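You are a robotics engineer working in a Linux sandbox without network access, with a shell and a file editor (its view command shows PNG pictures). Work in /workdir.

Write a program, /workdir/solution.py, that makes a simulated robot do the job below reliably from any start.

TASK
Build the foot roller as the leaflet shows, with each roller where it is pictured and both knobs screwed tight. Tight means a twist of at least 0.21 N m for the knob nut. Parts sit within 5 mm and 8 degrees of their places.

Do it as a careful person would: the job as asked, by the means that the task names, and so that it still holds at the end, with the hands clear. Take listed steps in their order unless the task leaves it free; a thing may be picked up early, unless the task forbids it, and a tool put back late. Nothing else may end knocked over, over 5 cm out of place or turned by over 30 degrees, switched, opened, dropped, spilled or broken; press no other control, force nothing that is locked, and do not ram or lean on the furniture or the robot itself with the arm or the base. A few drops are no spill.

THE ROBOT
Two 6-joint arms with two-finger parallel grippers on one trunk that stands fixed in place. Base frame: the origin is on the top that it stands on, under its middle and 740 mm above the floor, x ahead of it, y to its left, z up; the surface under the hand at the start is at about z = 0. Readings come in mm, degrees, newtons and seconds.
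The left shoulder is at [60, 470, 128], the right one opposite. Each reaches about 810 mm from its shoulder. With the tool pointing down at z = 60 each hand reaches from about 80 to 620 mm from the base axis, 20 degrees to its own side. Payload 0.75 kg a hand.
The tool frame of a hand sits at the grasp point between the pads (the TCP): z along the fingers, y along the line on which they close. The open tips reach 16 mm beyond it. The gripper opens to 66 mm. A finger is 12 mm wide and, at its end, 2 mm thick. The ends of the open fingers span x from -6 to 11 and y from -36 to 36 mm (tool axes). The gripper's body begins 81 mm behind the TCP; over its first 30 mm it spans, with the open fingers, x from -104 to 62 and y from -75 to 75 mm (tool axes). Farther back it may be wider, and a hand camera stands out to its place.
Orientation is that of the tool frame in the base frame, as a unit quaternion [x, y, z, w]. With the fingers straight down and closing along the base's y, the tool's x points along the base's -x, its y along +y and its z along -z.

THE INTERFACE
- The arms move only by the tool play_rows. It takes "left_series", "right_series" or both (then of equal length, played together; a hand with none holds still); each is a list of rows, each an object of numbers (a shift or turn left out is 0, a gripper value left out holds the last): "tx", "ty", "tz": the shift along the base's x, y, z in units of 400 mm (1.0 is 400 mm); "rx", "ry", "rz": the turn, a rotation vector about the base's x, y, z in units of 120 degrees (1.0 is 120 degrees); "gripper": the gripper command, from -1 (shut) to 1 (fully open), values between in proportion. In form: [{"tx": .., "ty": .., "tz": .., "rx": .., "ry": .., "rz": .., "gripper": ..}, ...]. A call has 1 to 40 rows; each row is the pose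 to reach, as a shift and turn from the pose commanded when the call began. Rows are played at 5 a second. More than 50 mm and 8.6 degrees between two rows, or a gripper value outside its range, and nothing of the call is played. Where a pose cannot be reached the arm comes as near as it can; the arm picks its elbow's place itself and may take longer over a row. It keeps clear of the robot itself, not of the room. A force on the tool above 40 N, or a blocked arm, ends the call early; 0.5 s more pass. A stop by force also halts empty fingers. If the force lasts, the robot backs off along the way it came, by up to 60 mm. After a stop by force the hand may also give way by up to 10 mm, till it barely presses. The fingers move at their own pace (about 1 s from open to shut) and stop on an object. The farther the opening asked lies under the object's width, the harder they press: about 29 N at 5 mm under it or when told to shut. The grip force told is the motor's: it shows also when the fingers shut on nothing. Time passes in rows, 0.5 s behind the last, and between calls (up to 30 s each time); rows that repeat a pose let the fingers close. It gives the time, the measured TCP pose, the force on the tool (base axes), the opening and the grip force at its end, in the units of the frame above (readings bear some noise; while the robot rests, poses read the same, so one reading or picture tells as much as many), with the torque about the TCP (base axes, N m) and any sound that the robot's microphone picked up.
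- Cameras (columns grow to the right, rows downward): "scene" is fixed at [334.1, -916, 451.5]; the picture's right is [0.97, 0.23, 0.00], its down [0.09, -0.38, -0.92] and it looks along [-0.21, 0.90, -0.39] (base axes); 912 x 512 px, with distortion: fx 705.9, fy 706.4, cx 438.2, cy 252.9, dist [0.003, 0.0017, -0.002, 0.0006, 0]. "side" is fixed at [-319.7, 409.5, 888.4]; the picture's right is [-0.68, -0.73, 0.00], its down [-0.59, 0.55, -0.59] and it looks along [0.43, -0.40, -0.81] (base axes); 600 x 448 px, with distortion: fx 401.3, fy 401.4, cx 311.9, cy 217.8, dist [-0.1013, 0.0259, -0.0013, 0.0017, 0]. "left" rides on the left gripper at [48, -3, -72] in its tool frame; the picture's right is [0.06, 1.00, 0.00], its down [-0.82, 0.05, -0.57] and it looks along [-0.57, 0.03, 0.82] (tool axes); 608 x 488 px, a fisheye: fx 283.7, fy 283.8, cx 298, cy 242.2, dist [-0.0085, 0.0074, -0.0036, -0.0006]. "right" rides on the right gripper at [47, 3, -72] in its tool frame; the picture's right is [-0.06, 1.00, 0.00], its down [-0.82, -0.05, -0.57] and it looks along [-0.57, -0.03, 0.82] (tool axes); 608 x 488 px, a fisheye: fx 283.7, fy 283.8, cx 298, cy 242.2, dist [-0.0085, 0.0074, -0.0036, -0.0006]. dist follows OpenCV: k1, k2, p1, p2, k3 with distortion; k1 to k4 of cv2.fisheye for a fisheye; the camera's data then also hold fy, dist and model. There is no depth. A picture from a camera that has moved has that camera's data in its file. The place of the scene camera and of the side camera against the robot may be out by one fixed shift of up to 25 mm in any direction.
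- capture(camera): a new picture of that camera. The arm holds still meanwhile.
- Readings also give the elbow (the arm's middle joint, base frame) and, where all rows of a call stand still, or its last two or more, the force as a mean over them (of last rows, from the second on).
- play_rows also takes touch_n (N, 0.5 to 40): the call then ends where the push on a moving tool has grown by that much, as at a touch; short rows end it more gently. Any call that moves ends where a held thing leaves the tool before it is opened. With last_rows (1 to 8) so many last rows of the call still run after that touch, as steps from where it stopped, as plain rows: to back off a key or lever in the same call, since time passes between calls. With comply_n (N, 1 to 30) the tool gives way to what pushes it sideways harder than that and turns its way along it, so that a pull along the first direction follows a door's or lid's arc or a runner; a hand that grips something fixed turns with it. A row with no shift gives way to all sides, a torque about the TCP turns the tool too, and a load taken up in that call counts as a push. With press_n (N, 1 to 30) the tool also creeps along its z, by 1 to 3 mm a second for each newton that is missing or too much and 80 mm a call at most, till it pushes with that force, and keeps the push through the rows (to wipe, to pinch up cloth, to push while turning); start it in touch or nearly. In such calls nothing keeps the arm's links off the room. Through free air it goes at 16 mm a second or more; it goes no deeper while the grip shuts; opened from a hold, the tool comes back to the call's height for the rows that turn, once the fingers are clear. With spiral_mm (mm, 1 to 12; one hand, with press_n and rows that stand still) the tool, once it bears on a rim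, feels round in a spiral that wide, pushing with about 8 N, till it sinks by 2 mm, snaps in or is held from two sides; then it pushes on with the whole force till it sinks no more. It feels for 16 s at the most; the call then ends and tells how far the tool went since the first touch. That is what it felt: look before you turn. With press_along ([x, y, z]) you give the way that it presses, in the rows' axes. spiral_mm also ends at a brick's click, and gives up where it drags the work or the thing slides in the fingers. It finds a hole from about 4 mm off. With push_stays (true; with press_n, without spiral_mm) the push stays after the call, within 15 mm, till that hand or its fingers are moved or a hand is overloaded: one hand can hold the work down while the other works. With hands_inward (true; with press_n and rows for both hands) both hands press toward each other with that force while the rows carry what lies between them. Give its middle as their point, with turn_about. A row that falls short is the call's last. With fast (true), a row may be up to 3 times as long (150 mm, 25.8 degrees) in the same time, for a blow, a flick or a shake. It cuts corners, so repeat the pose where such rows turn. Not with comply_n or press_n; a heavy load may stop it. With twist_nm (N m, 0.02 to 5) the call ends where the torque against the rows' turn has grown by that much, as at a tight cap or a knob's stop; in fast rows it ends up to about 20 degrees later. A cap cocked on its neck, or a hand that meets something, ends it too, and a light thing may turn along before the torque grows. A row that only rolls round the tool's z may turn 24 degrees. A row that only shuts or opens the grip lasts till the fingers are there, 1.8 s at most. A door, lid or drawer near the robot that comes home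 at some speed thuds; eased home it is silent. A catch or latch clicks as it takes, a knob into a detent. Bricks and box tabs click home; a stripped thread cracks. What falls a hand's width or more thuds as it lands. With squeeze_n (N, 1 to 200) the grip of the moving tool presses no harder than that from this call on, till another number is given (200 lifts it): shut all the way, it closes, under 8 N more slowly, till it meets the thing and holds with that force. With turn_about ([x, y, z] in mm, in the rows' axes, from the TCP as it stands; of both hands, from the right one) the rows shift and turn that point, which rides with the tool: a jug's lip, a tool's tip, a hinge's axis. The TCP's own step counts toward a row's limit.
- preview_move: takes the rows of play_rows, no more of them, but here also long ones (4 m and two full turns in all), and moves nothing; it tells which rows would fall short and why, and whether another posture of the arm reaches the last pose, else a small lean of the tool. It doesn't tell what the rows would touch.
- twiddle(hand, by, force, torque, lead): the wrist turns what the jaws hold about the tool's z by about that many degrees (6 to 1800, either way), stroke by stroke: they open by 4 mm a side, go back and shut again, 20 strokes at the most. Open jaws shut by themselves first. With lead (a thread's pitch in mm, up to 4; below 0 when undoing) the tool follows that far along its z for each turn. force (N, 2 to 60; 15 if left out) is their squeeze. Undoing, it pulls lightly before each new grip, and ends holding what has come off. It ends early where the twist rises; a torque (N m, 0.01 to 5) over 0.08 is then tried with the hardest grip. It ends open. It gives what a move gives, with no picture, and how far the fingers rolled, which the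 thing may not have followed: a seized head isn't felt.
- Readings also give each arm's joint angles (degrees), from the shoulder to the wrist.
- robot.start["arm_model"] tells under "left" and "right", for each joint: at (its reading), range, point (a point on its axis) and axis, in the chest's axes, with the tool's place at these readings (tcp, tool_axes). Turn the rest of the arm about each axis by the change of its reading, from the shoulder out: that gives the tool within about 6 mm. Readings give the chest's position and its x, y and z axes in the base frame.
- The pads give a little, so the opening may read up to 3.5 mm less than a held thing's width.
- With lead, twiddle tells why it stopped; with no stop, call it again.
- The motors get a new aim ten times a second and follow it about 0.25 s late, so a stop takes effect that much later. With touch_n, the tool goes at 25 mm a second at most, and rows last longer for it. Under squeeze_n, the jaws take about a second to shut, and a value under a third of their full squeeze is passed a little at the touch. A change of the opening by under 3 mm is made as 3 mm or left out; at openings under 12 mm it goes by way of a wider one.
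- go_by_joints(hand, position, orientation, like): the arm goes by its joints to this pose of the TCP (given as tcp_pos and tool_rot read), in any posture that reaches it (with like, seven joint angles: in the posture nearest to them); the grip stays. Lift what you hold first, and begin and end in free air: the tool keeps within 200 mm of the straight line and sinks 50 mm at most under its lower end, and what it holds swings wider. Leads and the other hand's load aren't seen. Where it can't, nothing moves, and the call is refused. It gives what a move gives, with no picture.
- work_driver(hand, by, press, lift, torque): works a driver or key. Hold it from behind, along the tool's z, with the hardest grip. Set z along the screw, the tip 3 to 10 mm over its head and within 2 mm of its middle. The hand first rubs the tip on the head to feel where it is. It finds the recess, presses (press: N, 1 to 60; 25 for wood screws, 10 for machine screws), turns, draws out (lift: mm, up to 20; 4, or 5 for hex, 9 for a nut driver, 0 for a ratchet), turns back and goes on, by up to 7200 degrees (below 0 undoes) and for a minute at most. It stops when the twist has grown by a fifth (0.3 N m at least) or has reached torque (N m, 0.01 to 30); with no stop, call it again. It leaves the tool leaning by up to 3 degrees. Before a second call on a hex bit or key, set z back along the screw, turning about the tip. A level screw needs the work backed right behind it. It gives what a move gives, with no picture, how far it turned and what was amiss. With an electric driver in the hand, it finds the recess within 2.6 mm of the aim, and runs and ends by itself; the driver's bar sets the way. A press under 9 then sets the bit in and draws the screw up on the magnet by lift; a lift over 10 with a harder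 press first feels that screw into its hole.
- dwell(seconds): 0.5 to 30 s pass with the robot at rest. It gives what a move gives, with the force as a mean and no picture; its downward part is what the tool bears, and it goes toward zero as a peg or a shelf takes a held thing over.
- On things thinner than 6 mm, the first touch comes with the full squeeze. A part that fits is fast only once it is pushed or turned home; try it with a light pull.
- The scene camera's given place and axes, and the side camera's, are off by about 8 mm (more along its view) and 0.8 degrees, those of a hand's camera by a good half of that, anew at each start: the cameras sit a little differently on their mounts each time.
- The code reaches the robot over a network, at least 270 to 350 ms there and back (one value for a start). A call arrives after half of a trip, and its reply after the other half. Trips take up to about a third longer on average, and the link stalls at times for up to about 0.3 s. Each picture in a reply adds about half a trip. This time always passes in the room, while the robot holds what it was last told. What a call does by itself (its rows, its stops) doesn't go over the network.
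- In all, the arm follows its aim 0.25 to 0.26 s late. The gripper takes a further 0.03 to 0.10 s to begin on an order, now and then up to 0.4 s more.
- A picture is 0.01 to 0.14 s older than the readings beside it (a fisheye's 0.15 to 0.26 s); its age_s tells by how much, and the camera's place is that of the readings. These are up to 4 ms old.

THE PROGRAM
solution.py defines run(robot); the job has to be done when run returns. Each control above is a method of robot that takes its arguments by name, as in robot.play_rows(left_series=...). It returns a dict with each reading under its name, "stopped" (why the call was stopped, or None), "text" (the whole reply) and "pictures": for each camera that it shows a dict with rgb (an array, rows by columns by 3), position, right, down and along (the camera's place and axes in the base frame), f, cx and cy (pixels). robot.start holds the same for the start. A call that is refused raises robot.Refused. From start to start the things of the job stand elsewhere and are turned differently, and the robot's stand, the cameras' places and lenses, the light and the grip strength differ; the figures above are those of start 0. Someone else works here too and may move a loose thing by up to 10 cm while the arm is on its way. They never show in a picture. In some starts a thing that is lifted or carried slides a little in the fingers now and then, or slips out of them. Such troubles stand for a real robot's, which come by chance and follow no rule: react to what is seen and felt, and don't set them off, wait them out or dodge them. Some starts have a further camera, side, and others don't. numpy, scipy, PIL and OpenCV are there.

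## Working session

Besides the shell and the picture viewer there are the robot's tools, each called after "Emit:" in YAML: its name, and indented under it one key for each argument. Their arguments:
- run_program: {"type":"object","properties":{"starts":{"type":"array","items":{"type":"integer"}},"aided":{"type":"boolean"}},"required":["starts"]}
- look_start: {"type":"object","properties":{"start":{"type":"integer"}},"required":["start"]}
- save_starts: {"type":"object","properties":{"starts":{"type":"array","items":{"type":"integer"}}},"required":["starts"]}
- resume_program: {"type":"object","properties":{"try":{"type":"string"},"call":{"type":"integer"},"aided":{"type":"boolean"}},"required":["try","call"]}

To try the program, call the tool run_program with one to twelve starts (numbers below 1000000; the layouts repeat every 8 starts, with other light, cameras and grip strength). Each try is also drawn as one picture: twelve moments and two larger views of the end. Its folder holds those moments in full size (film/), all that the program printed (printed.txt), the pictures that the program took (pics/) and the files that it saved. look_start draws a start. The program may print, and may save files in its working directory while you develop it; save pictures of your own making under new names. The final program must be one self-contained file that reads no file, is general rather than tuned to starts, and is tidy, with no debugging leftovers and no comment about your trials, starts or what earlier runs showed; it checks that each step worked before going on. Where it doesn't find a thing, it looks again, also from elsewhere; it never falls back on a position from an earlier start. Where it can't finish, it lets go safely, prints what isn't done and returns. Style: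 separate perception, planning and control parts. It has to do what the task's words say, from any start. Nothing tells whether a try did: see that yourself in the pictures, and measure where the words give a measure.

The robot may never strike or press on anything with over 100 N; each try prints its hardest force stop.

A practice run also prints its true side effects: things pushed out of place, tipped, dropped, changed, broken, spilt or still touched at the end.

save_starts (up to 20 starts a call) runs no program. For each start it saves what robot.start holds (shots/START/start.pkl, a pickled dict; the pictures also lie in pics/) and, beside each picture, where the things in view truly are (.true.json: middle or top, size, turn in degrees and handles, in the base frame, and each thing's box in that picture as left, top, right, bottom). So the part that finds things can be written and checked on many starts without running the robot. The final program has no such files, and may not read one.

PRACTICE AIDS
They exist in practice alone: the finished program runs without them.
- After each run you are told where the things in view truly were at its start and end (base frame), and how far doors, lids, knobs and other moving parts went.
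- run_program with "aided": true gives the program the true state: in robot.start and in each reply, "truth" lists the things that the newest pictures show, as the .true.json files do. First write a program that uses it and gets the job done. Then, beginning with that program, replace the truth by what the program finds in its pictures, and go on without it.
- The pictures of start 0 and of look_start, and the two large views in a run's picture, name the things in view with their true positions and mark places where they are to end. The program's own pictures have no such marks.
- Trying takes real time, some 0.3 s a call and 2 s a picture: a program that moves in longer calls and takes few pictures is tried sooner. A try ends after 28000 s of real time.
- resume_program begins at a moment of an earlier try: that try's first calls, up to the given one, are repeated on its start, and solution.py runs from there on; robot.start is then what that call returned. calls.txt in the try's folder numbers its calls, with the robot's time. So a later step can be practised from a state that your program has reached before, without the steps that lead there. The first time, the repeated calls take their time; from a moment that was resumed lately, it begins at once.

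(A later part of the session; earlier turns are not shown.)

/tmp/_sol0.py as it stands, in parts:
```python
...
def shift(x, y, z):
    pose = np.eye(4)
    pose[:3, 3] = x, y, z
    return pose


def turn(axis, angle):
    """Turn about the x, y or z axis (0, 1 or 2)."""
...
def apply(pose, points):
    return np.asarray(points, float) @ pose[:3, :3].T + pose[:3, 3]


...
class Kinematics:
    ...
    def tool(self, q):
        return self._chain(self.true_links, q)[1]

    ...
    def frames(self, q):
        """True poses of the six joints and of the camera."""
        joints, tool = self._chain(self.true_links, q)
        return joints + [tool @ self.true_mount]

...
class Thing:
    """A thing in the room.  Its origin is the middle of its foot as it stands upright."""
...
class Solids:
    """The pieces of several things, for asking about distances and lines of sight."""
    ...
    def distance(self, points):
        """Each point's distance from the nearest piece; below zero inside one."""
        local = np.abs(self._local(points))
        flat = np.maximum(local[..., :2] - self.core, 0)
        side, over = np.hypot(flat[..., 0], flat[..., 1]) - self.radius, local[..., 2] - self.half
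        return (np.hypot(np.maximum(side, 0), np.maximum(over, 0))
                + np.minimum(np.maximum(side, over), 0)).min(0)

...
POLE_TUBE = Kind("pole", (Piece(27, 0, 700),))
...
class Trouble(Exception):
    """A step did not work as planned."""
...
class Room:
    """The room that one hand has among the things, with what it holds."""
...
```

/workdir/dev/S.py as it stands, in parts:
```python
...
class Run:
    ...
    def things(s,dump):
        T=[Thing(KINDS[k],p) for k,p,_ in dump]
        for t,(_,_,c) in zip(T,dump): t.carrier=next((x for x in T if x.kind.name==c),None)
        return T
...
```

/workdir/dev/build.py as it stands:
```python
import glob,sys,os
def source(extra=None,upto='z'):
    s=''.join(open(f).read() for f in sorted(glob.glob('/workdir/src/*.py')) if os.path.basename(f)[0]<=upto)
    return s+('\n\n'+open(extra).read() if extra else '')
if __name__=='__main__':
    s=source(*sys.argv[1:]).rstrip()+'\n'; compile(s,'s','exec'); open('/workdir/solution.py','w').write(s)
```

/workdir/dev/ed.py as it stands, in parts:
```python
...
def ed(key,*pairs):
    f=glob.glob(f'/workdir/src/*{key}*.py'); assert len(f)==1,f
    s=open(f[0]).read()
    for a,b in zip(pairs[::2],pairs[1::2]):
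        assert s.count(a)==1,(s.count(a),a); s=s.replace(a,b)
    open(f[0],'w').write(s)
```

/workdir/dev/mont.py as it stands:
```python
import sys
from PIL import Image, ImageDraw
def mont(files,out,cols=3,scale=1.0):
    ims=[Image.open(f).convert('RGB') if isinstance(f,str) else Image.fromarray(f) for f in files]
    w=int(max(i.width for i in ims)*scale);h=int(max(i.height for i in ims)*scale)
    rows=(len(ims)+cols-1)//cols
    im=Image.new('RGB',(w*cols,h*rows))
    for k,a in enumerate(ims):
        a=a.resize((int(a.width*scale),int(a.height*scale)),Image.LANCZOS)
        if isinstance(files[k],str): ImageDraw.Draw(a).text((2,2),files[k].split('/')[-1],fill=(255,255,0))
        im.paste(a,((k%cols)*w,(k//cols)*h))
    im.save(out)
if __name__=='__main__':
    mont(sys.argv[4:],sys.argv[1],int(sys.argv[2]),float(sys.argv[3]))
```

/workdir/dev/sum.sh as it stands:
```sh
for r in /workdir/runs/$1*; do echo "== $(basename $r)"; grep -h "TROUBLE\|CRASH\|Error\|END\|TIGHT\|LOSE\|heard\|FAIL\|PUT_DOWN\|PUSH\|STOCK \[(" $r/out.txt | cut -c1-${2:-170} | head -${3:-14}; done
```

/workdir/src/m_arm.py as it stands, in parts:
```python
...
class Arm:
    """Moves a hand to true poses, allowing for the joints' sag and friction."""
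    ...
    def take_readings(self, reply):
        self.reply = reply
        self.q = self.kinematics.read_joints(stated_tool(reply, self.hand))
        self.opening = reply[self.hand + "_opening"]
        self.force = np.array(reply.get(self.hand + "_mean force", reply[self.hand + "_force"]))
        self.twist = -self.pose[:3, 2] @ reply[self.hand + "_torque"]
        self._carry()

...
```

```bash
cd /workdir; rm -rf src_017; cp -r src src_017; cd dev; cat ed.py; python3 - <<'E'
from ed import ed
ed('h_plan','''LONGEST_SPAN = 594.0
''','''LONGEST_SPAN = 594.0
FOREARM_RADIUS = 48.0
''',
'''"""The least distance between the hand and anything else."""''','''"""The least distance between the hand or the forearm and anything else."""''',
'''        return (distance - self.balls[:, 3]).min()
''','''        forearm = np.linspace(frames[2][:3, 3], frames[4][:3, 3], 16)[:-1]
        return min((distance - self.balls[:, 3]).min(), self.solids.distance(forearm).min() - FOREARM_RADIUS)
''')
ed('m_arm','''        try:
            self.take_readings(self.robot.play_rows(''','''        was_leaning = self.leaning
        try:
            self.take_readings(self.robot.play_rows(''',
'''            raise Trouble(f"the {name} slipped out of the fingers")
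''','''            raise Trouble(f"the {name} slipped out of the fingers")
        if self.leaning and not was_leaning:
            raise Trouble(f"the {self.hand} arm has touched something")
''',
'''    @staticmethod
    def _sag_and_friction(q):''','''    @property
    def leaning(self):
        return "leant on" in self.reply.get("text", "")

    @staticmethod
    def _sag_and_friction(q):''')
E
python3 - <<'E'
from S import *
tube=Solids([Thing(POLE_TUBE, shift(0, 0, 90) @ turn(1, -20))])
for r in sorted(glob.glob('/workdir/runs/017*')):
    R=Run(r); c=R.c; res=[]; res2=[]
    for m in c['moves']:
        st=c['states'].get(m[0]-1)
        if not st or not st['things']: continue
        k=R.K[m[1]]; T=[t for t,d in zip(R.things(st['things']),st['things']) if d[2]!='gripper']
        room=Room(k,T,m[8]); best=1e9; b2=(1e9,0)
        for q in list(m[4][::2])+[m[5]]:
            q=q if q is m[5] else q+Arm._sag_and_friction(q)[0]
            f=k.frames(q); best=min(best,room.solids.distance(np.linspace(f[2][:3,3],f[4][:3,3],16)[:-1]).min())
            d=tube.distance(apply(k.tool(q),room.balls[:,:3]))-room.balls[:,3]
            if d.min()<b2[0]: b2=(d.min(),room.balls[d.argmin()])
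        res.append((round(best),m[0],m[1])); res2.append((round(b2[0]),m[0],str(b2[1])))
    print(r[-7:],sorted(res)[:4],sorted(res2)[:2])
E
```

```text
import glob
def ed(key,*pairs):
    f=glob.glob(f'/workdir/src/*{key}*.py'); assert len(f)==1,f
    s=open(f[0]).read()
    for a,b in zip(pairs[::2],pairs[1::2]):
        assert s.count(a)==1,(s.count(a),a); s=s.replace(a,b)
    open(f[0],'w').write(s)
start16 [(49, 373, 'right'), (50, 374, 'right'), (50, 375, 'right'), (56, 371, 'right')] [(24, 217, '[ -92.  -10. -109.   14.]'), (24, 218, '[ -92.  -10. -109.   14.]')]
start17 [(23, 260, 'left'), (23, 261, 'left'), (33, 259, 'left'), (34, 257, 'left')] [(10, 260, '[   0.    0. -215.   40.]'), (10, 261, '[   0.    0. -215.   40.]')]
start18 [(70, 72, 'right'), (71, 73, 'right'), (71, 74, 'right'), (77, 71, 'right')] [(33, 156, '[ -92.   10. -109.   14.]'), (33, 159, '[ -92.   10. -109.   14.]')]
start19 [(113, 158, 'left'), (113, 212, 'right'), (113, 588, 'right'), (113, 589, 'right')] [(21, 437, '[ -92.  -10. -109.   14.]'), (21, 438, '[ -92.  -10. -109.   14.]')]
start20 [(84, 64, 'right'), (85, 63, 'right'), (89, 65, 'right'), (90, 66, 'right')] [(24, 244, '[ 15. -65. -91.  11.]'), (24, 245, '[ 15. -65. -91.  11.]')]
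start21 [(96, 439, 'right'), (96, 440, 'right'), (99, 576, 'left'), (99, 577, 'left')] [(32, 419, '[-14.  -57.7 -50.   10. ]'), (37, 116, '[ -92.   10. -109.   14.]')]
start22 [(48, 350, 'left'), (48, 351, 'left'), (64, 352, 'left'), (72, 348, 'left')] [(12, 198, '[ -92.  -10. -109.   14.]'), (12, 199, '[ -92.  -10. -109.   14.]')]
start23 [(69, 251, 'left'), (69, 252, 'left'), (69, 253, 'left'), (76, 254, 'left')] [(6, 647, '[ -92.   10. -109.   14.]'), (7, 646, '[ -92.   10. -109.   14.]')]
```

```bash
cd /workdir/dev; cat evalplan.py; echo ------; cat evalrelay.py
```

```text
from S import *
for d in sys.argv[1:]:
    K,V,_=survey('/workdir/runs/'+d); sc=Scene(); sc.take_stock(V); A=list(K.values()); out=[]; t0=time.time()
    pickle.dump(([(t.kind.name,t.pose,t.carrier and t.carrier.kind.name) for t in sc.things],sc.laid_out),open(f'/tmp/scene_{d}.pkl','wb'))
    print(d,'missing',[k.name for k in sc.missing])
    for p in leaflet_places():
        g=choose_fetch(A,sc,p); out.append(f'{g.hand[0]}{g.cost:.0f}' if g.cost<np.inf else 'INF')
        t=g.thing if g.cost<np.inf else sc.unused(p.kind)[0]; t.pose=p.pose(sc.frame,p.foot[2]); t.carrier=sc.frame; p.part=t
        if p.kind is NUT:
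            for sp in (0,20,40):
                t.pose=p.pose(sc.frame,p.foot[2],sp); s,g=choose_tightening(A,sc,p); out.append(f'[{g.hand[0]} {s.cost:.1f} {g.cost:.1f} lean {180-vec(s.pose)[4]:.0f} q6 {K[g.hand].joints(g.pose)[5]:.0f}]' if g.cost<np.inf else '[INF]')
    print(*out,f'{time.time()-t0:.0f}s',flush=True)
------
from S import *
rng=np.random.default_rng(int(sys.argv[1]))
for k in map(int,sys.argv[1:]):
    K,sc=layout(k); A=list(K.values()); P=leaflet_places(); t0=time.time()
    for nut in hemmed_in(A,sc,P):
        g=choose_relay(A,sc,[nut],nut.foot); c=choose_put_down(K[g.hand],sc,nut,g.grip,nut.foot); print(k,'nut',nut.foot,g.hand,round(g.cost,1),'->',vec(c.pose),round(c.cost,1)); nut.pose=c.pose@g.grip
    print(k,'left',len(hemmed_in(A,sc,P)),f'{time.time()-t0:.1f}s')
    for kind,tumble in [(RIBBED,90),(LONG,90),(AXLE,90),(NUT,180),(NUT,90),(NUT,64)]*2:
        t=sc.all_of(kind)[rng.integers(KIT[kind])]; keep=t.pose,t.carrier; t0=time.time()
        for _ in range(100):
            t.pose=standing(*(keep[0][:2,3]+rng.normal(size=2)*50),rng.uniform(0,360))@resting(kind,1,tumble); t.carrier=None
            if Room(A[0],sc.beside(t),66).solids.distance(apply(t.pose,skin_balls(kind)[:,:3])).min()>1: break
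        out=[vec(t.pose)[:2].round(),round(heading(t.axis))]
        for _ in range(5):
            if t.upright: break
            g=choose_relay(A,sc,[t],sc.frame.foot)
            if g.cost==np.inf: out.append('STUCK'); break
            c=choose_put_down(K[g.hand],sc,t,g.grip,sc.frame.foot); t.pose=c.pose@g.grip; out.append(f'{g.hand[0]} {g.cost:.0f} l{180-vec(g.pose)[4]:.0f} z{g.pose[2,3]:.0f} > {c.cost:.0f} l{180-vec(c.pose)[4]:.0f} z{c.pose[2,3]:.0f} tilt{vec(t.pose)[4]:.0f};')
        print('  ',kind.name,tumble,*out,f'{time.time()-t0:.1f}s',flush=True); t.pose,t.carrier=keep
```

```bash
cd /workdir; for r in runs/017*; do echo "== $r"; grep -h "track_seated knob nut" $r/out.txt | cut -c1-100 | awk 'NR%4==0'; grep -h "line_up" $r/out.txt | sed 's/.*(/(/' | sort | uniq -c; done
```

```text
== runs/017_start16
#557 1146s    track_seated knob nut ok 0.63/86 [176.2  75.2 151.3  -7.3   0.0] d [-0.3  0.0 -5.7] er
#704 1434s    track_seated knob nut ok 0.72/83 [ 151.2 -116.8  151.5  119.3    0.0] d [-0.4  0.0 -4.
     16 (0, 0)
== runs/017_start17
#640 1302s    track_seated knob nut ok 0.73/82 [180.0 115.9 150.2 -69.2   0.0] d [-0.4  0.3 -5.5] er
#823 1658s    track_seated knob nut ok 0.79/88 [186.3 -78.2 150.7 113.8   0.0] d [-1.1 -1.2 -4.6] er
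     17 (0, 0)
== runs/017_start18
#572 1163s    track_seated knob nut ok 0.77/88 [ 187.1 -113.8  150.4   79.6    0.0] d [-0.3 -0.9 -4.
#724 1453s    track_seated knob nut ok 0.67/98 [171.2  79.9 150.8 -41.0   0.0] d [ 0.9  0.5 -3.3] er
     16 (0, 0)
== runs/017_start19
#575 1181s    track_seated knob nut ok 0.64/89 [191.6 102.0 151.4 -51.6   0.0] d [ 2.3 -1.0 -4.4] er
#726 1474s    track_seated knob nut ok 0.79/85 [117.9 -76.4 150.7 125.5   0.0] d [-0.8  0.9 -6.0] er
     17 (0, 0)
== runs/017_start20
#590 1190s    track_seated knob nut ok 0.72/84 [173.6 119.3 151.1 -55.7   0.0] d [ 0.8 -0.2 -5.5] er
#739 1466s    track_seated knob nut ok 0.47/97 [184.6 -73.4 151.4  99.7   0.0] d [-0.1  0.1 -3.0] er
     17 (0, 0)
== runs/017_start21
#563 1201s    track_seated knob nut ok 0.77/90 [ 191.8 -101.8  150.7   84.0    0.0] d [ 0.3 -0.6 -4.
#719 1505s    track_seated knob nut ok 0.79/87 [165.2  89.0 153.0 -33.5   0.0] d [ 2.1  0.0 -4.9] er
     17 (0, 0)
== runs/017_start22
#558 1167s    track_seated knob nut ok 0.65/85 [183.2 169.6 152.4 -48.1   0.0] d [ 0.1  1.3 -5.1] er
#713 1467s    track_seated knob nut ok 0.77/96 [177.6 -23.7 151.6  93.0   0.0] d [-0.9 -0.7 -4.9] er
     16 (0, 0)
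== runs/017_start23
#634 1299s    track_seated knob nut ok 0.65/82 [199.7 101.3 152.3 -58.9   0.0] d [ 1.3 -0.3 -4.4] er
#781 1580s    track_seated knob nut ok 0.73/77 [189.3 -91.4 150.8 123.7   0.0] d [-0.0  0.2 -5.6] er
     17 (0, 0)
```

```bash
cd /workdir/dev; (python3 evalplan.py 017_start16 017_start17 017_start18 017_start19 > /tmp/p1.txt 2>&1 &  python3 evalplan.py 017_start20 017_start21 017_start22 017_start23 > /tmp/p2.txt 2>&1; wait); cut -c1-330 /tmp/p1.txt /tmp/p2.txt
```

```text
017_start16 missing []
l1 l0 l0 l3 r6 r2 r2 l3 l0 l10 r0 r1 l2 r3 l0 [l 0.0 0.1 lean 35 q6 -66] [l 0.0 0.2 lean 35 q6 -26] [l 0.0 0.1 lean 35 q6 -46] r3 [r 0.2 0.3 lean 35 q6 -32] [r 0.2 0.3 lean 35 q6 -52] [r 0.2 0.3 lean 35 q6 -72] 16s
017_start17 missing []
l0 l0 l0 l2 l1 r3 r3 l2 l0 r2 r0 r3 l2 r3 l6 [l 0.1 0.2 lean 35 q6 -76] [l 0.1 0.3 lean 35 q6 -36] [l 0.1 0.2 lean 35 q6 -56] l8 [r 0.1 0.2 lean 35 q6 -49] [r 0.1 0.2 lean 35 q6 -69] [r 0.1 0.3 lean 35 q6 -29] 17s
017_start18 missing []
r0 r0 r1 r2 r2 l3 l3 r2 r1 l1 l0 l2 r1 l4 r1 [r 0.0 0.1 lean 35 q6 -60] [r 0.0 0.2 lean 35 q6 -80] [r 0.0 0.1 lean 35 q6 -40] r5 [l 0.3 0.4 lean 35 q6 -78] [l 0.3 0.4 lean 35 q6 -38] [l 0.3 0.4 lean 35 q6 -58] 11s
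017_start19 missing []
l0 l0 l0 l3 l2 r2 r2 l2 l1 r18 r0 r2 l3 r3 l1 [l 0.0 0.1 lean 35 q6 -50] [l 0.0 0.1 lean 35 q6 -70] [l 0.0 0.2 lean 35 q6 -30] r1 [r 0.4 0.6 lean 35 q6 -80] [r 0.4 0.5 lean 35 q6 -40] [r 0.4 0.5 lean 35 q6 -60] 12s
017_start20 missing []
l0 l0 l0 l2 l4 r3 l2 l2 l0 r7 r0 r3 l1 r4 l0 [l 0.1 0.3 lean 35 q6 -74] [l 0.1 0.3 lean 35 q6 -34] [l 0.1 0.2 lean 35 q6 -54] INF [r 0.1 0.2 lean 35 q6 -52] [r 0.1 0.2 lean 35 q6 -72] [r 0.1 0.3 lean 35 q6 -32] 16s
017_start21 missing []
r0 r0 r1 r2 r2 l2 l2 r2 r1 l1 l0 l2 r1 l4 r1 [r 0.0 0.1 lean 35 q6 -58] [r 0.0 0.1 lean 35 q6 -78] [r 0.0 0.1 lean 35 q6 -38] l2 [l 0.3 0.4 lean 35 q6 -26] [l 0.3 0.4 lean 35 q6 -46] [l 0.3 0.4 lean 35 q6 -66] 11s
017_start22 missing []
l0 l0 l0 l3 l1 l3 l2 l1 l0 r3 r1 l5 l9 r7 l0 [l 0.1 0.2 lean 35 q6 -67] [l 0.1 0.2 lean 35 q6 -27] [l 0.1 0.2 lean 35 q6 -47] l1 [r 0.2 0.4 lean 35 q6 -47] [r 0.2 0.4 lean 35 q6 -67] [r 0.2 0.5 lean 35 q6 -27] 12s
017_start23 missing []
l0 l0 l1 l3 l2 r3 l2 l2 l0 r6 r0 r2 l3 r3 l0 [l 0.1 0.2 lean 35 q6 -67] [l 0.1 0.3 lean 35 q6 -27] [l 0.1 0.2 lean 35 q6 -47] r2 [r 0.2 0.3 lean 35 q6 -48] [r 0.2 0.3 lean 35 q6 -68] [r 0.2 0.4 lean 35 q6 -28] 11s
```

```bash
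cd /workdir/dev; sed -i 's/\\|PUSH/\\|PUSH\\|leant\\|out of reach/' sum.sh; python3 build.py wrap.py; wc -l ../solution.py
```

```text
2277 ../solution.py
```

Emit:
run_program:
  starts: [100,101,102,103,104,105,106,107,108,109,110,111]

```text
start 100: the program ran to its end; ended at 1577 s after 772 calls; force stops 0; side effects: none; picture: runs/018_start100/film.png
truly, at the start (base frame, mm): roller frame middle [188.0, 21.0, 82.0], turned -86.0 degrees; axle middle [363.0, 259.0, 73.0], turned -126.0 degrees; axle middle [337.0, 222.0, 73.0], turned -126.0 degrees; axle middle [310.0, 184.0, 73.0], turned -126.0 degrees; ribbed roller middle [26.0, 184.0, 14.0], turned -68.0 degrees; knobbed roller middle [87.0, -109.0, 14.0], turned -105.0 degrees; knobbed roller middle [63.0, -186.0, 14.0], turned -123.0 degrees; ribbed roller middle [30.0, 258.0, 14.0], turned -78.0 degrees; ribbed roller middle [295.0, 55.0, 14.0], turned -59.0 degrees; knobbed roller middle [151.0, -177.0, 14.0], turned -102.0 degrees; knobbed roller middle [157.0, -253.0, 14.0], turned -69.0 degrees; ribbed roller middle [214.0, 207.0, 14.0], turned -103.0 degrees; long roller middle [157.0, 360.0, 27.0], turned -119.0 degrees; long roller middle [149.0, -368.0, 27.0], turned -104.0 degrees; top cheek middle [231.0, -260.0, 10.0], turned -94.0 degrees; knob nut middle [73.0, 116.0, 13.0], turned -59.0 degrees
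truly, at the end (base frame, mm): roller frame middle [186.0, 20.0, 82.0], turned -89.0 degrees; axle middle [194.0, 73.0, 73.0], turned -149.0 degrees; axle middle [195.0, 20.0, 73.0], turned 163.0 degrees; axle middle [196.0, -32.0, 73.0], turned 167.0 degrees; ribbed roller middle [197.0, -32.0, 61.0], turned -78.0 degrees; knobbed roller middle [194.0, 72.0, 61.0], turned 165.0 degrees; knobbed roller middle [194.0, 73.0, 115.0], turned -136.0 degrees; ribbed roller middle [196.0, -32.0, 115.0], turned -75.0 degrees; ribbed roller middle [193.0, 73.0, 88.0], turned -90.0 degrees; knobbed roller middle [196.0, -32.0, 34.0], turned -92.0 degrees; knobbed roller middle [196.0, -32.0, 88.0], turned -37.0 degrees; ribbed roller middle [194.0, 72.0, 34.0], turned -145.0 degrees; long roller middle [196.0, 20.0, 47.0], turned -180.0 degrees; long roller middle [195.0, 21.0, 101.0], turned 152.0 degrees; top cheek middle [186.0, 21.0, 141.0], turned -89.0 degrees; knob nut middle [178.0, 117.0, 163.0], turned -105.0 degrees
The foot roller is built and both knobs are tight.

start 101: the program ran to its end; ended at 1694 s after 785 calls; force stops 0; side effects: none; picture: runs/018_start101/film.png
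truly, at the start (base frame, mm): roller frame middle [170.0, -9.0, 82.0], turned 100.0 degrees; axle middle [-20.0, -223.0, 73.0], turned 78.0 degrees; axle middle [-11.0, -178.0, 73.0], turned 78.0 degrees; axle middle [-1.0, -133.0, 73.0], turned 78.0 degrees; ribbed roller middle [252.0, -128.0, 14.0], turned 68.0 degrees; knobbed roller middle [235.0, 187.0, 14.0], turned 76.0 degrees; knobbed roller middle [331.0, 193.0, 14.0], turned 122.0 degrees; ribbed roller middle [204.0, -226.0, 14.0], turned 104.0 degrees; ribbed roller middle [69.0, -107.0, 14.0], turned 71.0 degrees; knobbed roller middle [152.0, 159.0, 14.0], turned 90.0 degrees; knobbed roller middle [139.0, 232.0, 14.0], turned 114.0 degrees; ribbed roller middle [81.0, -271.0, 14.0], turned 94.0 degrees; long roller middle [261.0, -329.0, 27.0], turned 60.0 degrees; long roller middle [236.0, 313.0, 27.0], turned 62.0 degrees; top cheek middle [-2.0, 230.0, 10.0], turned 75.0 degrees; knob nut middle [282.0, -63.0, 13.0], turned 129.0 degrees
truly, at the end (base frame, mm): roller frame middle [173.0, -6.0, 82.0], turned 98.0 degrees; axle middle [157.0, 44.0, 73.0], turned 51.0 degrees; axle middle [164.0, -7.0, 73.0], turned 48.0 degrees; axle middle [171.0, -59.0, 73.0], turned -39.0 degrees; ribbed roller middle [156.0, 44.0, 115.0], turned 61.0 degrees; knobbed roller middle [171.0, -60.0, 115.0], turned 55.0 degrees; knobbed roller middle [156.0, 44.0, 88.0], turned 87.0 degrees; ribbed roller middle [157.0, 44.0, 61.0], turned 130.0 degrees; ribbed roller middle [171.0, -59.0, 88.0], turned 108.0 degrees; knobbed roller middle [172.0, -60.0, 61.0], turned 76.0 degrees; knobbed roller middle [156.0, 44.0, 34.0], turned 106.0 degrees; ribbed roller middle [172.0, -59.0, 34.0], turned 85.0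 degrees; long roller middle [165.0, -7.0, 47.0], turned 149.0 degrees; long roller middle [164.0, -7.0, 101.0], turned 29.0 degrees; top cheek middle [172.0, -6.0, 141.0], turned 98.0 degrees; knob nut middle [192.0, -101.0, 163.0], turned 142.0 degrees
The foot roller is built and both knobs are tight.

start 102: the program ran to its end; ended at 1498 s after 729 calls; force stops 0; side effects: none; picture: runs/018_start102/film.png
truly, at the start (base frame, mm): roller frame middle [183.0, 72.0, 82.0], turned -91.0 degrees; axle middle [267.0, 389.0, 73.0], turned -91.0 degrees; axle middle [266.0, 343.0, 73.0], turned -91.0 degrees; axle middle [266.0, 297.0, 73.0], turned -91.0 degrees; ribbed roller middle [-22.0, 168.0, 14.0], turned -113.0 degrees; knobbed roller middle [100.0, 23.0, 14.0], turned -58.0 degrees; knobbed roller middle [91.0, -107.0, 14.0], turned -122.0 degrees; ribbed roller middle [76.0, 345.0, 14.0], turned -110.0 degrees; ribbed roller middle [163.0, 231.0, 14.0], turned -107.0 degrees; knobbed roller middle [175.0, -93.0, 14.0], turned -83.0 degrees; knobbed roller middle [166.0, -174.0, 14.0], turned -103.0 degrees; ribbed roller middle [185.0, 296.0, 14.0], turned -68.0 degrees; long roller middle [234.0, 458.0, 27.0], turned -113.0 degrees; long roller middle [58.0, -243.0, 27.0], turned -70.0 degrees; top cheek middle [262.0, -185.0, 10.0], turned -86.0 degrees; knob nut middle [58.0, 155.0, 13.0], turned -108.0 degrees
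truly, at the end (base frame, mm): roller frame middle [180.0, 73.0, 82.0], turned -91.0 degrees; axle middle [189.0, 73.0, 73.0], turned -134.0 degrees; axle middle [190.0, 125.0, 73.0], turned -106.0 degrees; axle middle [188.0, 21.0, 73.0], turned -88.0 degrees; ribbed roller middle [190.0, 124.0, 88.0], turned -98.0 degrees; knobbed roller middle [187.0, 20.0, 34.0], turned 33.0 degrees; knobbed roller middle [190.0, 124.0, 61.0], turned -107.0 degrees; ribbed roller middle [187.0, 21.0, 115.0], turned 8.0 degrees; ribbed roller middle [190.0, 125.0, 34.0], turned 176.0 degrees; knobbed roller middle [187.0, 20.0, 88.0], turned -40.0 degrees; knobbed roller middle [190.0, 124.0, 115.0], turned -120.0 degrees; ribbed roller middle [187.0, 21.0, 61.0], turned -81.0 degrees; long roller middle [189.0, 72.0, 47.0], turned 168.0 degrees; long roller middle [189.0, 72.0, 101.0], turned -86.0 degrees; top cheek middle [180.0, 74.0, 141.0], turned -91.0 degrees; knob nut middle [171.0, -24.0, 163.0], turned -151.0 degrees
left knob nut: the knob nut is not where it was
The foot roller is built and both knobs are tight.

start 103: the program ran to its end; ended at 1459 s after 718 calls; force stops 0; side effects: none; picture: runs/018_start103/film.png
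truly, at the start (base frame, mm): roller frame middle [194.0, 5.0, 82.0], turned -92.0 degrees; axle middle [286.0, 194.0, 73.0], turned -89.0 degrees; axle middle [287.0, 148.0, 73.0], turned -89.0 degrees; axle middle [288.0, 102.0, 73.0], turned -89.0 degrees; ribbed roller middle [34.0, 199.0, 14.0], turned -93.0 degrees; knobbed roller middle [49.0, -114.0, 14.0], turned -53.0 degrees; knobbed roller middle [51.0, -253.0, 14.0], turned -112.0 degrees; ribbed roller middle [64.0, 278.0, 14.0], turned -74.0 degrees; ribbed roller middle [112.0, 155.0, 14.0], turned -79.0 degrees; knobbed roller middle [289.0, -62.0, 14.0], turned -72.0 degrees; knobbed roller middle [158.0, -214.0, 14.0], turned -70.0 degrees; ribbed roller middle [177.0, 229.0, 14.0], turned -107.0 degrees; long roller middle [250.0, 354.0, 27.0], turned -93.0 degrees; long roller middle [70.0, -322.0, 27.0], turned -64.0 degrees; top cheek middle [248.0, -280.0, 10.0], turned -94.0 degrees; knob nut middle [27.0, 92.0, 13.0], turned -84.0 degrees
truly, at the end (base frame, mm): roller frame middle [193.0, 4.0, 82.0], turned -94.0 degrees; axle middle [206.0, 55.0, 73.0], turned -106.0 degrees; axle middle [202.0, 4.0, 73.0], turned -96.0 degrees; axle middle [199.0, -48.0, 73.0], turned -92.0 degrees; ribbed roller middle [206.0, 55.0, 88.0], turned -93.0 degrees; knobbed roller middle [205.0, 55.0, 61.0], turned -24.0 degrees; knobbed roller middle [205.0, 55.0, 115.0], turned -169.0 degrees; ribbed roller middle [199.0, -49.0, 115.0], turned -179.0 degrees; ribbed roller middle [199.0, -48.0, 61.0], turned -81.0 degrees; knobbed roller middle [199.0, -49.0, 34.0], turned -75.0 degrees; knobbed roller middle [199.0, -49.0, 88.0], turned -60.0 degrees; ribbed roller middle [205.0, 55.0, 34.0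], turned -135.0 degrees; long roller middle [202.0, 3.0, 47.0], turned -164.0 degrees; long roller middle [201.0, 3.0, 101.0], turned 87.0 degrees; top cheek middle [193.0, 5.0, 141.0], turned -93.0 degrees; knob nut middle [194.0, 101.0, 164.0], turned -92.0 degrees
The foot roller is built and both knobs are tight.

start 104: the program ran to its end; ended at 1516 s after 757 calls; force stops 0; side effects: none; picture: runs/018_start104/film.png
truly, at the start (base frame, mm): roller frame middle [173.0, -23.0, 82.0], turned -96.0 degrees; axle middle [246.0, 236.0, 73.0], turned -93.0 degrees; axle middle [243.0, 190.0, 73.0], turned -93.0 degrees; axle middle [241.0, 144.0, 73.0], turned -93.0 degrees; ribbed roller middle [10.0, 141.0, 14.0], turned -88.0 degrees; knobbed roller middle [-3.0, -111.0, 14.0], turned -110.0 degrees; knobbed roller middle [82.0, -229.0, 14.0], turned -119.0 degrees; ribbed roller middle [102.0, 240.0, 14.0], turned -54.0 degrees; ribbed roller middle [170.0, 184.0, 14.0], turned -79.0 degrees; knobbed roller middle [92.0, -164.0, 14.0], turned -81.0 degrees; knobbed roller middle [166.0, -262.0, 14.0], turned -77.0 degrees; ribbed roller middle [164.0, 285.0, 14.0], turned -89.0 degrees; long roller middle [43.0, 339.0, 27.0], turned -101.0 degrees; long roller middle [114.0, -348.0, 27.0], turned -71.0 degrees; top cheek middle [232.0, -293.0, 10.0], turned -92.0 degrees; knob nut middle [85.0, 124.0, 13.0], turned -99.0 degrees
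truly, at the end (base frame, mm): roller frame middle [171.0, -23.0, 82.0], turned -98.0 degrees; axle middle [187.0, 27.0, 73.0], turned -113.0 degrees; axle middle [180.0, -24.0, 73.0], turned -97.0 degrees; axle middle [173.0, -76.0, 73.0], turned -96.0 degrees; ribbed roller middle [173.0, -77.0, 115.0], turned -65.0 degrees; knobbed roller middle [187.0, 27.0, 61.0], turned -148.0 degrees; knobbed roller middle [173.0, -76.0, 34.0], turned -113.0 degrees; ribbed roller middle [187.0, 27.0, 88.0], turned -77.0 degrees; ribbed roller middle [173.0, -76.0, 61.0], turned -84.0 degrees; knobbed roller middle [187.0, 27.0, 115.0], turned -90.0 degrees; knobbed roller middle [173.0, -77.0, 88.0], turned -39.0 degrees; ribbed roller middle [187.0, 27.0, 34.0], turned -128.0 degrees; long roller middle [180.0, -25.0, 101.0], turned 55.0 degrees; long roller middle [180.0, -24.0, 47.0], turned 132.0 degrees; top cheek middle [171.0, -23.0, 141.0], turned -98.0 degrees; knob nut middle [179.0, 74.0, 163.0], turned -98.0 degrees
The foot roller is built and both knobs are tight.

start 105: the program ran to its end; ended at 1757 s after 689 calls; force stops 0; side effects: none; picture: runs/018_start105/film.png
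truly, at the start (base frame, mm): roller frame middle [189.0, 16.0, 82.0], turned -87.0 degrees; axle middle [238.0, 339.0, 73.0], turned -98.0 degrees; axle middle [232.0, 294.0, 73.0], turned -98.0 degrees; axle middle [226.0, 248.0, 73.0], turned -98.0 degrees; ribbed roller middle [78.0, 128.0, 14.0], turned -73.0 degrees; knobbed roller middle [-2.0, -149.0, 14.0], turned -118.0 degrees; knobbed roller middle [35.0, -233.0, 14.0], turned -58.0 degrees; ribbed roller middle [-8.0, 230.0, 14.0], turned -88.0 degrees; ribbed roller middle [262.0, 82.0, 14.0], turned -77.0 degrees; knobbed roller middle [94.0, -118.0, 14.0], turned -103.0 degrees; knobbed roller middle [145.0, -241.0, 14.0], turned -78.0 degrees; ribbed roller middle [75.0, 195.0, 14.0], turned -129.0 degrees; long roller middle [140.0, 319.0, 27.0], turned -57.0 degrees; long roller middle [169.0, -348.0, 27.0], turned -63.0 degrees; top cheek middle [273.0, -295.0, 10.0], turned -109.0 degrees; knob nut middle [113.0, -35.0, 13.0], turned -118.0 degrees
truly, at the end (base frame, mm): roller frame middle [359.0, -495.0, 22.0], turned -58.0 degrees; axle middle [354.0, -500.0, 18.0], turned -60.0 degrees; axle middle [325.0, -455.0, 18.0], turned -57.0 degrees; axle middle [381.0, -544.0, 18.0], turned -58.0 degrees; ribbed roller middle [292.0, -476.0, 18.0], turned -57.0 degrees; knobbed roller middle [365.0, -429.0, 18.0], turned -57.0 degrees; knobbed roller middle [314.0, -462.0, 18.0], turned -57.0 degrees; ribbed roller middle [371.0, -550.0, 18.0], turned -58.0 degrees; ribbed roller middle [419.0, -520.0, 18.0], turned 48.0 degrees; knobbed roller middle [348.0, -565.0, 18.0], turned -57.0 degrees; knobbed roller middle [394.0, -536.0, 18.0], turned -58.0 degrees; ribbed roller middle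 [337.0, -447.0, 18.0], turned -57.0 degrees; long roller middle [332.0, -514.0, 19.0], turned -59.0 degrees; long roller middle [379.0, -484.0, 19.0], turned -59.0 degrees; top cheek middle [72.0, 220.0, 10.0], turned -60.0 degrees; knob nut middle [224.0, -201.0, 13.0], turned -75.0 degrees
ribbed roller of step 3: the ribbed roller slipped out of the fingers
top cheek: the place of the top cheek cannot be reached with this grip
top cheek: the place of the top cheek cannot be reached with this grip
top cheek: the frame was not seen clearly
top cheek: the frame was not seen clearly
top cheek: the top cheek is not where it was
top cheek: the frame was not seen clearly
top cheek: the frame was not seen clearly
top cheek: the frame was not seen clearly
Not done: top cheek, left knob nut, right knob nut

start 106: the program ran to its end; ended at 1495 s after 741 calls; force stops 0; side effects: none; picture: runs/018_start106/film.png
truly, at the start (base frame, mm): roller frame middle [165.0, -18.0, 82.0], turned 97.0 degrees; axle middle [71.0, -320.0, 73.0], turned 92.0 degrees; axle middle [70.0, -274.0, 73.0], turned 92.0 degrees; axle middle [69.0, -228.0, 73.0], turned 92.0 degrees; ribbed roller middle [257.0, -167.0, 14.0], turned 70.0 degrees; knobbed roller middle [289.0, 87.0, 14.0], turned 93.0 degrees; knobbed roller middle [223.0, 136.0, 14.0], turned 97.0 degrees; ribbed roller middle [270.0, -236.0, 14.0], turned 69.0 degrees; ribbed roller middle [3.0, -165.0, 14.0], turned 82.0 degrees; knobbed roller middle [145.0, 189.0, 14.0], turned 95.0 degrees; knobbed roller middle [171.0, 262.0, 14.0], turned 99.0 degrees; ribbed roller middle [181.0, -266.0, 14.0], turned 110.0 degrees; long roller middle [150.0, -343.0, 27.0], turned 81.0 degrees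; long roller middle [176.0, 360.0, 27.0], turned 108.0 degrees; top cheek middle [52.0, 199.0, 10.0], turned 102.0 degrees; knob nut middle [243.0, -98.0, 13.0], turned 113.0 degrees
truly, at the end (base frame, mm): roller frame middle [167.0, -18.0, 82.0], turned 96.0 degrees; axle middle [153.0, 33.0, 73.0], turned 94.0 degrees; axle middle [158.0, -19.0, 73.0], turned 96.0 degrees; axle middle [163.0, -71.0, 73.0], turned -7.0 degrees; ribbed roller middle [163.0, -72.0, 88.0], turned 104.0 degrees; knobbed roller middle [163.0, -72.0, 61.0], turned 82.0 degrees; knobbed roller middle [153.0, 33.0, 88.0], turned 70.0 degrees; ribbed roller middle [153.0, 33.0, 61.0], turned 108.0 degrees; ribbed roller middle [163.0, -72.0, 34.0], turned 78.0 degrees; knobbed roller middle [153.0, 33.0, 34.0], turned 87.0 degrees; knobbed roller middle [163.0, -72.0, 115.0], turned 69.0 degrees; ribbed roller middle [153.0, 33.0, 115.0], turned 131.0 degrees; long roller middle [158.0, -20.0, 47.0], turned 143.0 degrees; long roller middle [158.0, -20.0, 101.0], turned 81.0 degrees; top cheek middle [167.0, -19.0, 141.0], turned 96.0 degrees; knob nut middle [163.0, 79.0, 163.0], turned 43.0 degrees
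The foot roller is built and both knobs are tight.

start 107: the program ran to its end; ended at 1463 s after 722 calls; force stops 0; side effects: none; picture: runs/018_start107/film.png
truly, at the start (base frame, mm): roller frame middle [158.0, 7.0, 82.0], turned -111.0 degrees; axle middle [365.0, 258.0, 73.0], turned -120.0 degrees; axle middle [342.0, 218.0, 73.0], turned -120.0 degrees; axle middle [319.0, 178.0, 73.0], turned -120.0 degrees; ribbed roller middle [58.0, 176.0, 14.0], turned -101.0 degrees; knobbed roller middle [26.0, -177.0, 14.0], turned -77.0 degrees; knobbed roller middle [104.0, -277.0, 14.0], turned -89.0 degrees; ribbed roller middle [84.0, 286.0, 14.0], turned -92.0 degrees; ribbed roller middle [232.0, 171.0, 14.0], turned -84.0 degrees; knobbed roller middle [93.0, -185.0, 14.0], turned -115.0 degrees; knobbed roller middle [166.0, -213.0, 14.0], turned -90.0 degrees; ribbed roller middle [146.0, 269.0, 14.0], turned -122.0 degrees; long roller middle [221.0, 367.0, 27.0], turned -57.0 degrees; long roller middle [71.0, -347.0, 27.0], turned -86.0 degrees; top cheek middle [263.0, -290.0, 10.0], turned -97.0 degrees; knob nut middle [52.0, 96.0, 13.0], turned -72.0 degrees
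truly, at the end (base frame, mm): roller frame middle [157.0, 10.0, 82.0], turned -111.0 degrees; axle middle [147.0, -42.0, 73.0], turned -140.0 degrees; axle middle [166.0, 7.0, 73.0], turned -142.0 degrees; axle middle [184.0, 55.0, 73.0], turned -144.0 degrees; ribbed roller middle [185.0, 55.0, 88.0], turned -121.0 degrees; knobbed roller middle [185.0, 55.0, 61.0], turned -82.0 degrees; knobbed roller middle [148.0, -42.0, 34.0], turned -80.0 degrees; ribbed roller middle [147.0, -42.0, 115.0], turned 142.0 degrees; ribbed roller middle [147.0, -42.0, 61.0], turned -120.0 degrees; knobbed roller middle [185.0, 55.0, 115.0], turned -121.0 degrees; knobbed roller middle [147.0, -42.0, 88.0], turned -81.0 degrees; ribbed roller middle [185.0, 55.0, 34.0], turned 114.0 degrees; long roller middle [165.0, 7.0, 47.0], turned -124.0 degrees; long roller middle [166.0, 7.0, 101.0], turned 47.0 degrees; top cheek middle [157.0, 10.0, 141.0], turned -111.0 degrees; knob nut middle [186.0, 103.0, 163.0], turned 22.0 degrees
The foot roller is built and both knobs are tight.

start 108: the program ran to its end; ended at 1754 s after 844 calls; force stops 0; side effects: none; picture: runs/018_start108/film.png
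truly, at the start (base frame, mm): roller frame middle [188.0, 21.0, 82.0], turned -86.0 degrees; axle middle [363.0, 259.0, 73.0], turned -126.0 degrees; axle middle [337.0, 222.0, 73.0], turned -126.0 degrees; axle middle [310.0, 184.0, 73.0], turned -126.0 degrees; ribbed roller middle [26.0, 184.0, 14.0], turned -68.0 degrees; knobbed roller middle [87.0, -109.0, 14.0], turned -105.0 degrees; knobbed roller middle [63.0, -186.0, 14.0], turned -123.0 degrees; ribbed roller middle [30.0, 258.0, 14.0], turned -78.0 degrees; ribbed roller middle [295.0, 55.0, 14.0], turned -59.0 degrees; knobbed roller middle [151.0, -177.0, 14.0], turned -102.0 degrees; knobbed roller middle [157.0, -253.0, 14.0], turned -69.0 degrees; ribbed roller middle [214.0, 207.0, 14.0], turned -103.0 degrees; long roller middle [157.0, 360.0, 27.0], turned -119.0 degrees; long roller middle [149.0, -368.0, 27.0], turned -104.0 degrees; top cheek middle [231.0, -260.0, 10.0], turned -94.0 degrees; knob nut middle [73.0, 116.0, 13.0], turned -59.0 degrees
truly, at the end (base frame, mm): roller frame middle [185.0, 23.0, 82.0], turned -87.0 degrees; axle middle [192.0, 75.0, 73.0], turned -147.0 degrees; axle middle [194.0, 23.0, 73.0], turned 167.0 degrees; axle middle [197.0, -29.0, 73.0], turned 167.0 degrees; ribbed roller middle [197.0, -29.0, 61.0], turned -50.0 degrees; knobbed roller middle [192.0, 74.0, 61.0], turned -89.0 degrees; knobbed roller middle [197.0, -30.0, 88.0], turned -118.0 degrees; ribbed roller middle [197.0, -30.0, 115.0], turned -74.0 degrees; ribbed roller middle [191.0, 74.0, 88.0], turned -87.0 degrees; knobbed roller middle [197.0, -30.0, 34.0], turned -90.0 degrees; knobbed roller middle [192.0, 74.0, 115.0], turned -51.0 degrees; ribbed roller middle [192.0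, 74.0, 34.0], turned -141.0 degrees; long roller middle [194.0, 23.0, 47.0], turned -177.0 degrees; long roller middle [194.0, 23.0, 101.0], turned 153.0 degrees; top cheek middle [185.0, 22.0, 141.0], turned -87.0 degrees; knob nut middle [175.0, 119.0, 163.0], turned -103.0 degrees
right knob nut: the right knob nut is not seen to sit on the cheek
The foot roller is built and both knobs are tight.

start 109: the program ran to its end; ended at 1535 s after 770 calls; force stops 0; side effects: none; picture: runs/018_start109/film.png
truly, at the start (base frame, mm): roller frame middle [170.0, -9.0, 82.0], turned 100.0 degrees; axle middle [-20.0, -223.0, 73.0], turned 78.0 degrees; axle middle [-11.0, -178.0, 73.0], turned 78.0 degrees; axle middle [-1.0, -133.0, 73.0], turned 78.0 degrees; ribbed roller middle [252.0, -128.0, 14.0], turned 68.0 degrees; knobbed roller middle [235.0, 187.0, 14.0], turned 76.0 degrees; knobbed roller middle [331.0, 193.0, 14.0], turned 122.0 degrees; ribbed roller middle [204.0, -226.0, 14.0], turned 104.0 degrees; ribbed roller middle [69.0, -107.0, 14.0], turned 71.0 degrees; knobbed roller middle [152.0, 159.0, 14.0], turned 90.0 degrees; knobbed roller middle [139.0, 232.0, 14.0], turned 114.0 degrees; ribbed roller middle [81.0, -271.0, 14.0], turned 94.0 degrees; long roller middle [261.0, -329.0, 27.0], turned 60.0 degrees; long roller middle [236.0, 313.0, 27.0], turned 62.0 degrees; top cheek middle [-2.0, 230.0, 10.0], turned 75.0 degrees; knob nut middle [282.0, -63.0, 13.0], turned 129.0 degrees
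truly, at the end (base frame, mm): roller frame middle [170.0, -7.0, 82.0], turned 99.0 degrees; axle middle [170.0, -59.0, 73.0], turned -66.0 degrees; axle middle [153.0, 43.0, 73.0], turned 71.0 degrees; axle middle [161.0, -8.0, 73.0], turned 54.0 degrees; ribbed roller middle [152.0, 44.0, 115.0], turned 49.0 degrees; knobbed roller middle [153.0, 44.0, 88.0], turned 56.0 degrees; knobbed roller middle [170.0, -60.0, 115.0], turned 87.0 degrees; ribbed roller middle [153.0, 44.0, 61.0], turned 129.0 degrees; ribbed roller middle [170.0, -60.0, 88.0], turned 109.0 degrees; knobbed roller middle [153.0, 44.0, 34.0], turned 70.0 degrees; knobbed roller middle [170.0, -60.0, 61.0], turned 121.0 degrees; ribbed roller middle [170.0, -60.0, 34.0], turned 85.0 degrees; long roller middle [162.0, -8.0, 47.0], turned 144.0 degrees; long roller middle [162.0, -7.0, 101.0], turned 26.0 degrees; top cheek middle [170.0, -6.0, 141.0], turned 99.0 degrees; knob nut middle [192.0, -101.0, 163.0], turned 159.0 degrees
right axle: the axle is not where it was
The foot roller is built and both knobs are tight.

start 110: the program ran to its end; ended at 1508 s after 736 calls; force stops 0; side effects: none; picture: runs/018_start110/film.png
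truly, at the start (base frame, mm): roller frame middle [183.0, 72.0, 82.0], turned -91.0 degrees; axle middle [267.0, 389.0, 73.0], turned -91.0 degrees; axle middle [266.0, 343.0, 73.0], turned -91.0 degrees; axle middle [266.0, 297.0, 73.0], turned -91.0 degrees; ribbed roller middle [-22.0, 168.0, 14.0], turned -113.0 degrees; knobbed roller middle [100.0, 23.0, 14.0], turned -58.0 degrees; knobbed roller middle [91.0, -107.0, 14.0], turned -122.0 degrees; ribbed roller middle [76.0, 345.0, 14.0], turned -110.0 degrees; ribbed roller middle [163.0, 231.0, 14.0], turned -107.0 degrees; knobbed roller middle [175.0, -93.0, 14.0], turned -83.0 degrees; knobbed roller middle [166.0, -174.0, 14.0], turned -103.0 degrees; ribbed roller middle [185.0, 296.0, 14.0], turned -68.0 degrees; long roller middle [234.0, 458.0, 27.0], turned -113.0 degrees; long roller middle [58.0, -243.0, 27.0], turned -70.0 degrees; top cheek middle [262.0, -185.0, 10.0], turned -86.0 degrees; knob nut middle [58.0, 155.0, 13.0], turned -108.0 degrees
truly, at the end (base frame, mm): roller frame middle [180.0, 75.0, 82.0], turned -93.0 degrees; axle middle [190.0, 74.0, 73.0], turned -138.0 degrees; axle middle [192.0, 126.0, 73.0], turned -123.0 degrees; axle middle [187.0, 22.0, 73.0], turned -101.0 degrees; ribbed roller middle [192.0, 127.0, 88.0], turned -100.0 degrees; knobbed roller middle [187.0, 22.0, 34.0], turned 30.0 degrees; knobbed roller middle [191.0, 127.0, 61.0], turned -107.0 degrees; ribbed roller middle [187.0, 23.0, 115.0], turned 8.0 degrees; ribbed roller middle [192.0, 127.0, 34.0], turned 174.0 degrees; knobbed roller middle [187.0, 23.0, 88.0], turned 118.0 degrees; knobbed roller middle [192.0, 127.0, 115.0], turned -108.0 degrees; ribbed roller middle [188.0, 22.0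, 61.0], turned -82.0 degrees; long roller middle [190.0, 75.0, 47.0], turned 166.0 degrees; long roller middle [189.0, 74.0, 101.0], turned -104.0 degrees; top cheek middle [181.0, 75.0, 141.0], turned -92.0 degrees; knob nut middle [179.0, 172.0, 163.0], turned -97.0 degrees
The foot roller is built and both knobs are tight.

start 111: the program ran to its end; ended at 1537 s after 780 calls; force stops 0; side effects: none; picture: runs/018_start111/film.png
truly, at the start (base frame, mm): roller frame middle [194.0, 5.0, 82.0], turned -92.0 degrees; axle middle [286.0, 194.0, 73.0], turned -89.0 degrees; axle middle [287.0, 148.0, 73.0], turned -89.0 degrees; axle middle [288.0, 102.0, 73.0], turned -89.0 degrees; ribbed roller middle [34.0, 199.0, 14.0], turned -93.0 degrees; knobbed roller middle [50.0, -114.0, 14.0], turned -53.0 degrees; knobbed roller middle [51.0, -253.0, 14.0], turned -112.0 degrees; ribbed roller middle [64.0, 278.0, 14.0], turned -74.0 degrees; ribbed roller middle [112.0, 155.0, 14.0], turned -79.0 degrees; knobbed roller middle [289.0, -62.0, 14.0], turned -72.0 degrees; knobbed roller middle [158.0, -214.0, 14.0], turned -70.0 degrees; ribbed roller middle [177.0, 229.0, 14.0], turned -107.0 degrees; long roller middle [250.0, 354.0, 27.0], turned -93.0 degrees; long roller middle [70.0, -322.0, 27.0], turned -64.0 degrees; top cheek middle [248.0, -280.0, 10.0], turned -94.0 degrees; knob nut middle [27.0, 93.0, 13.0], turned -84.0 degrees
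truly, at the end (base frame, mm): roller frame middle [194.0, 7.0, 82.0], turned -94.0 degrees; axle middle [207.0, 58.0, 73.0], turned -106.0 degrees; axle middle [203.0, 6.0, 73.0], turned -95.0 degrees; axle middle [199.0, -46.0, 73.0], turned -93.0 degrees; ribbed roller middle [207.0, 58.0, 88.0], turned -96.0 degrees; knobbed roller middle [207.0, 58.0, 61.0], turned -46.0 degrees; knobbed roller middle [207.0, 58.0, 115.0], turned -161.0 degrees; ribbed roller middle [198.0, -46.0, 115.0], turned 177.0 degrees; ribbed roller middle [199.0, -46.0, 61.0], turned -80.0 degrees; knobbed roller middle [199.0, -46.0, 34.0], turned -73.0 degrees; knobbed roller middle [198.0, -46.0, 88.0], turned -60.0 degrees; ribbed roller middle [207.0, 57.0, 34.0], turned -141.0 degrees; long roller middle [202.0, 6.0, 47.0], turned -169.0 degrees; long roller middle [202.0, 5.0, 101.0], turned 128.0 degrees; top cheek middle [194.0, 6.0, 141.0], turned -94.0 degrees; knob nut middle [195.0, 104.0, 163.0], turned -101.0 degrees
The foot roller is built and both knobs are tight.
```

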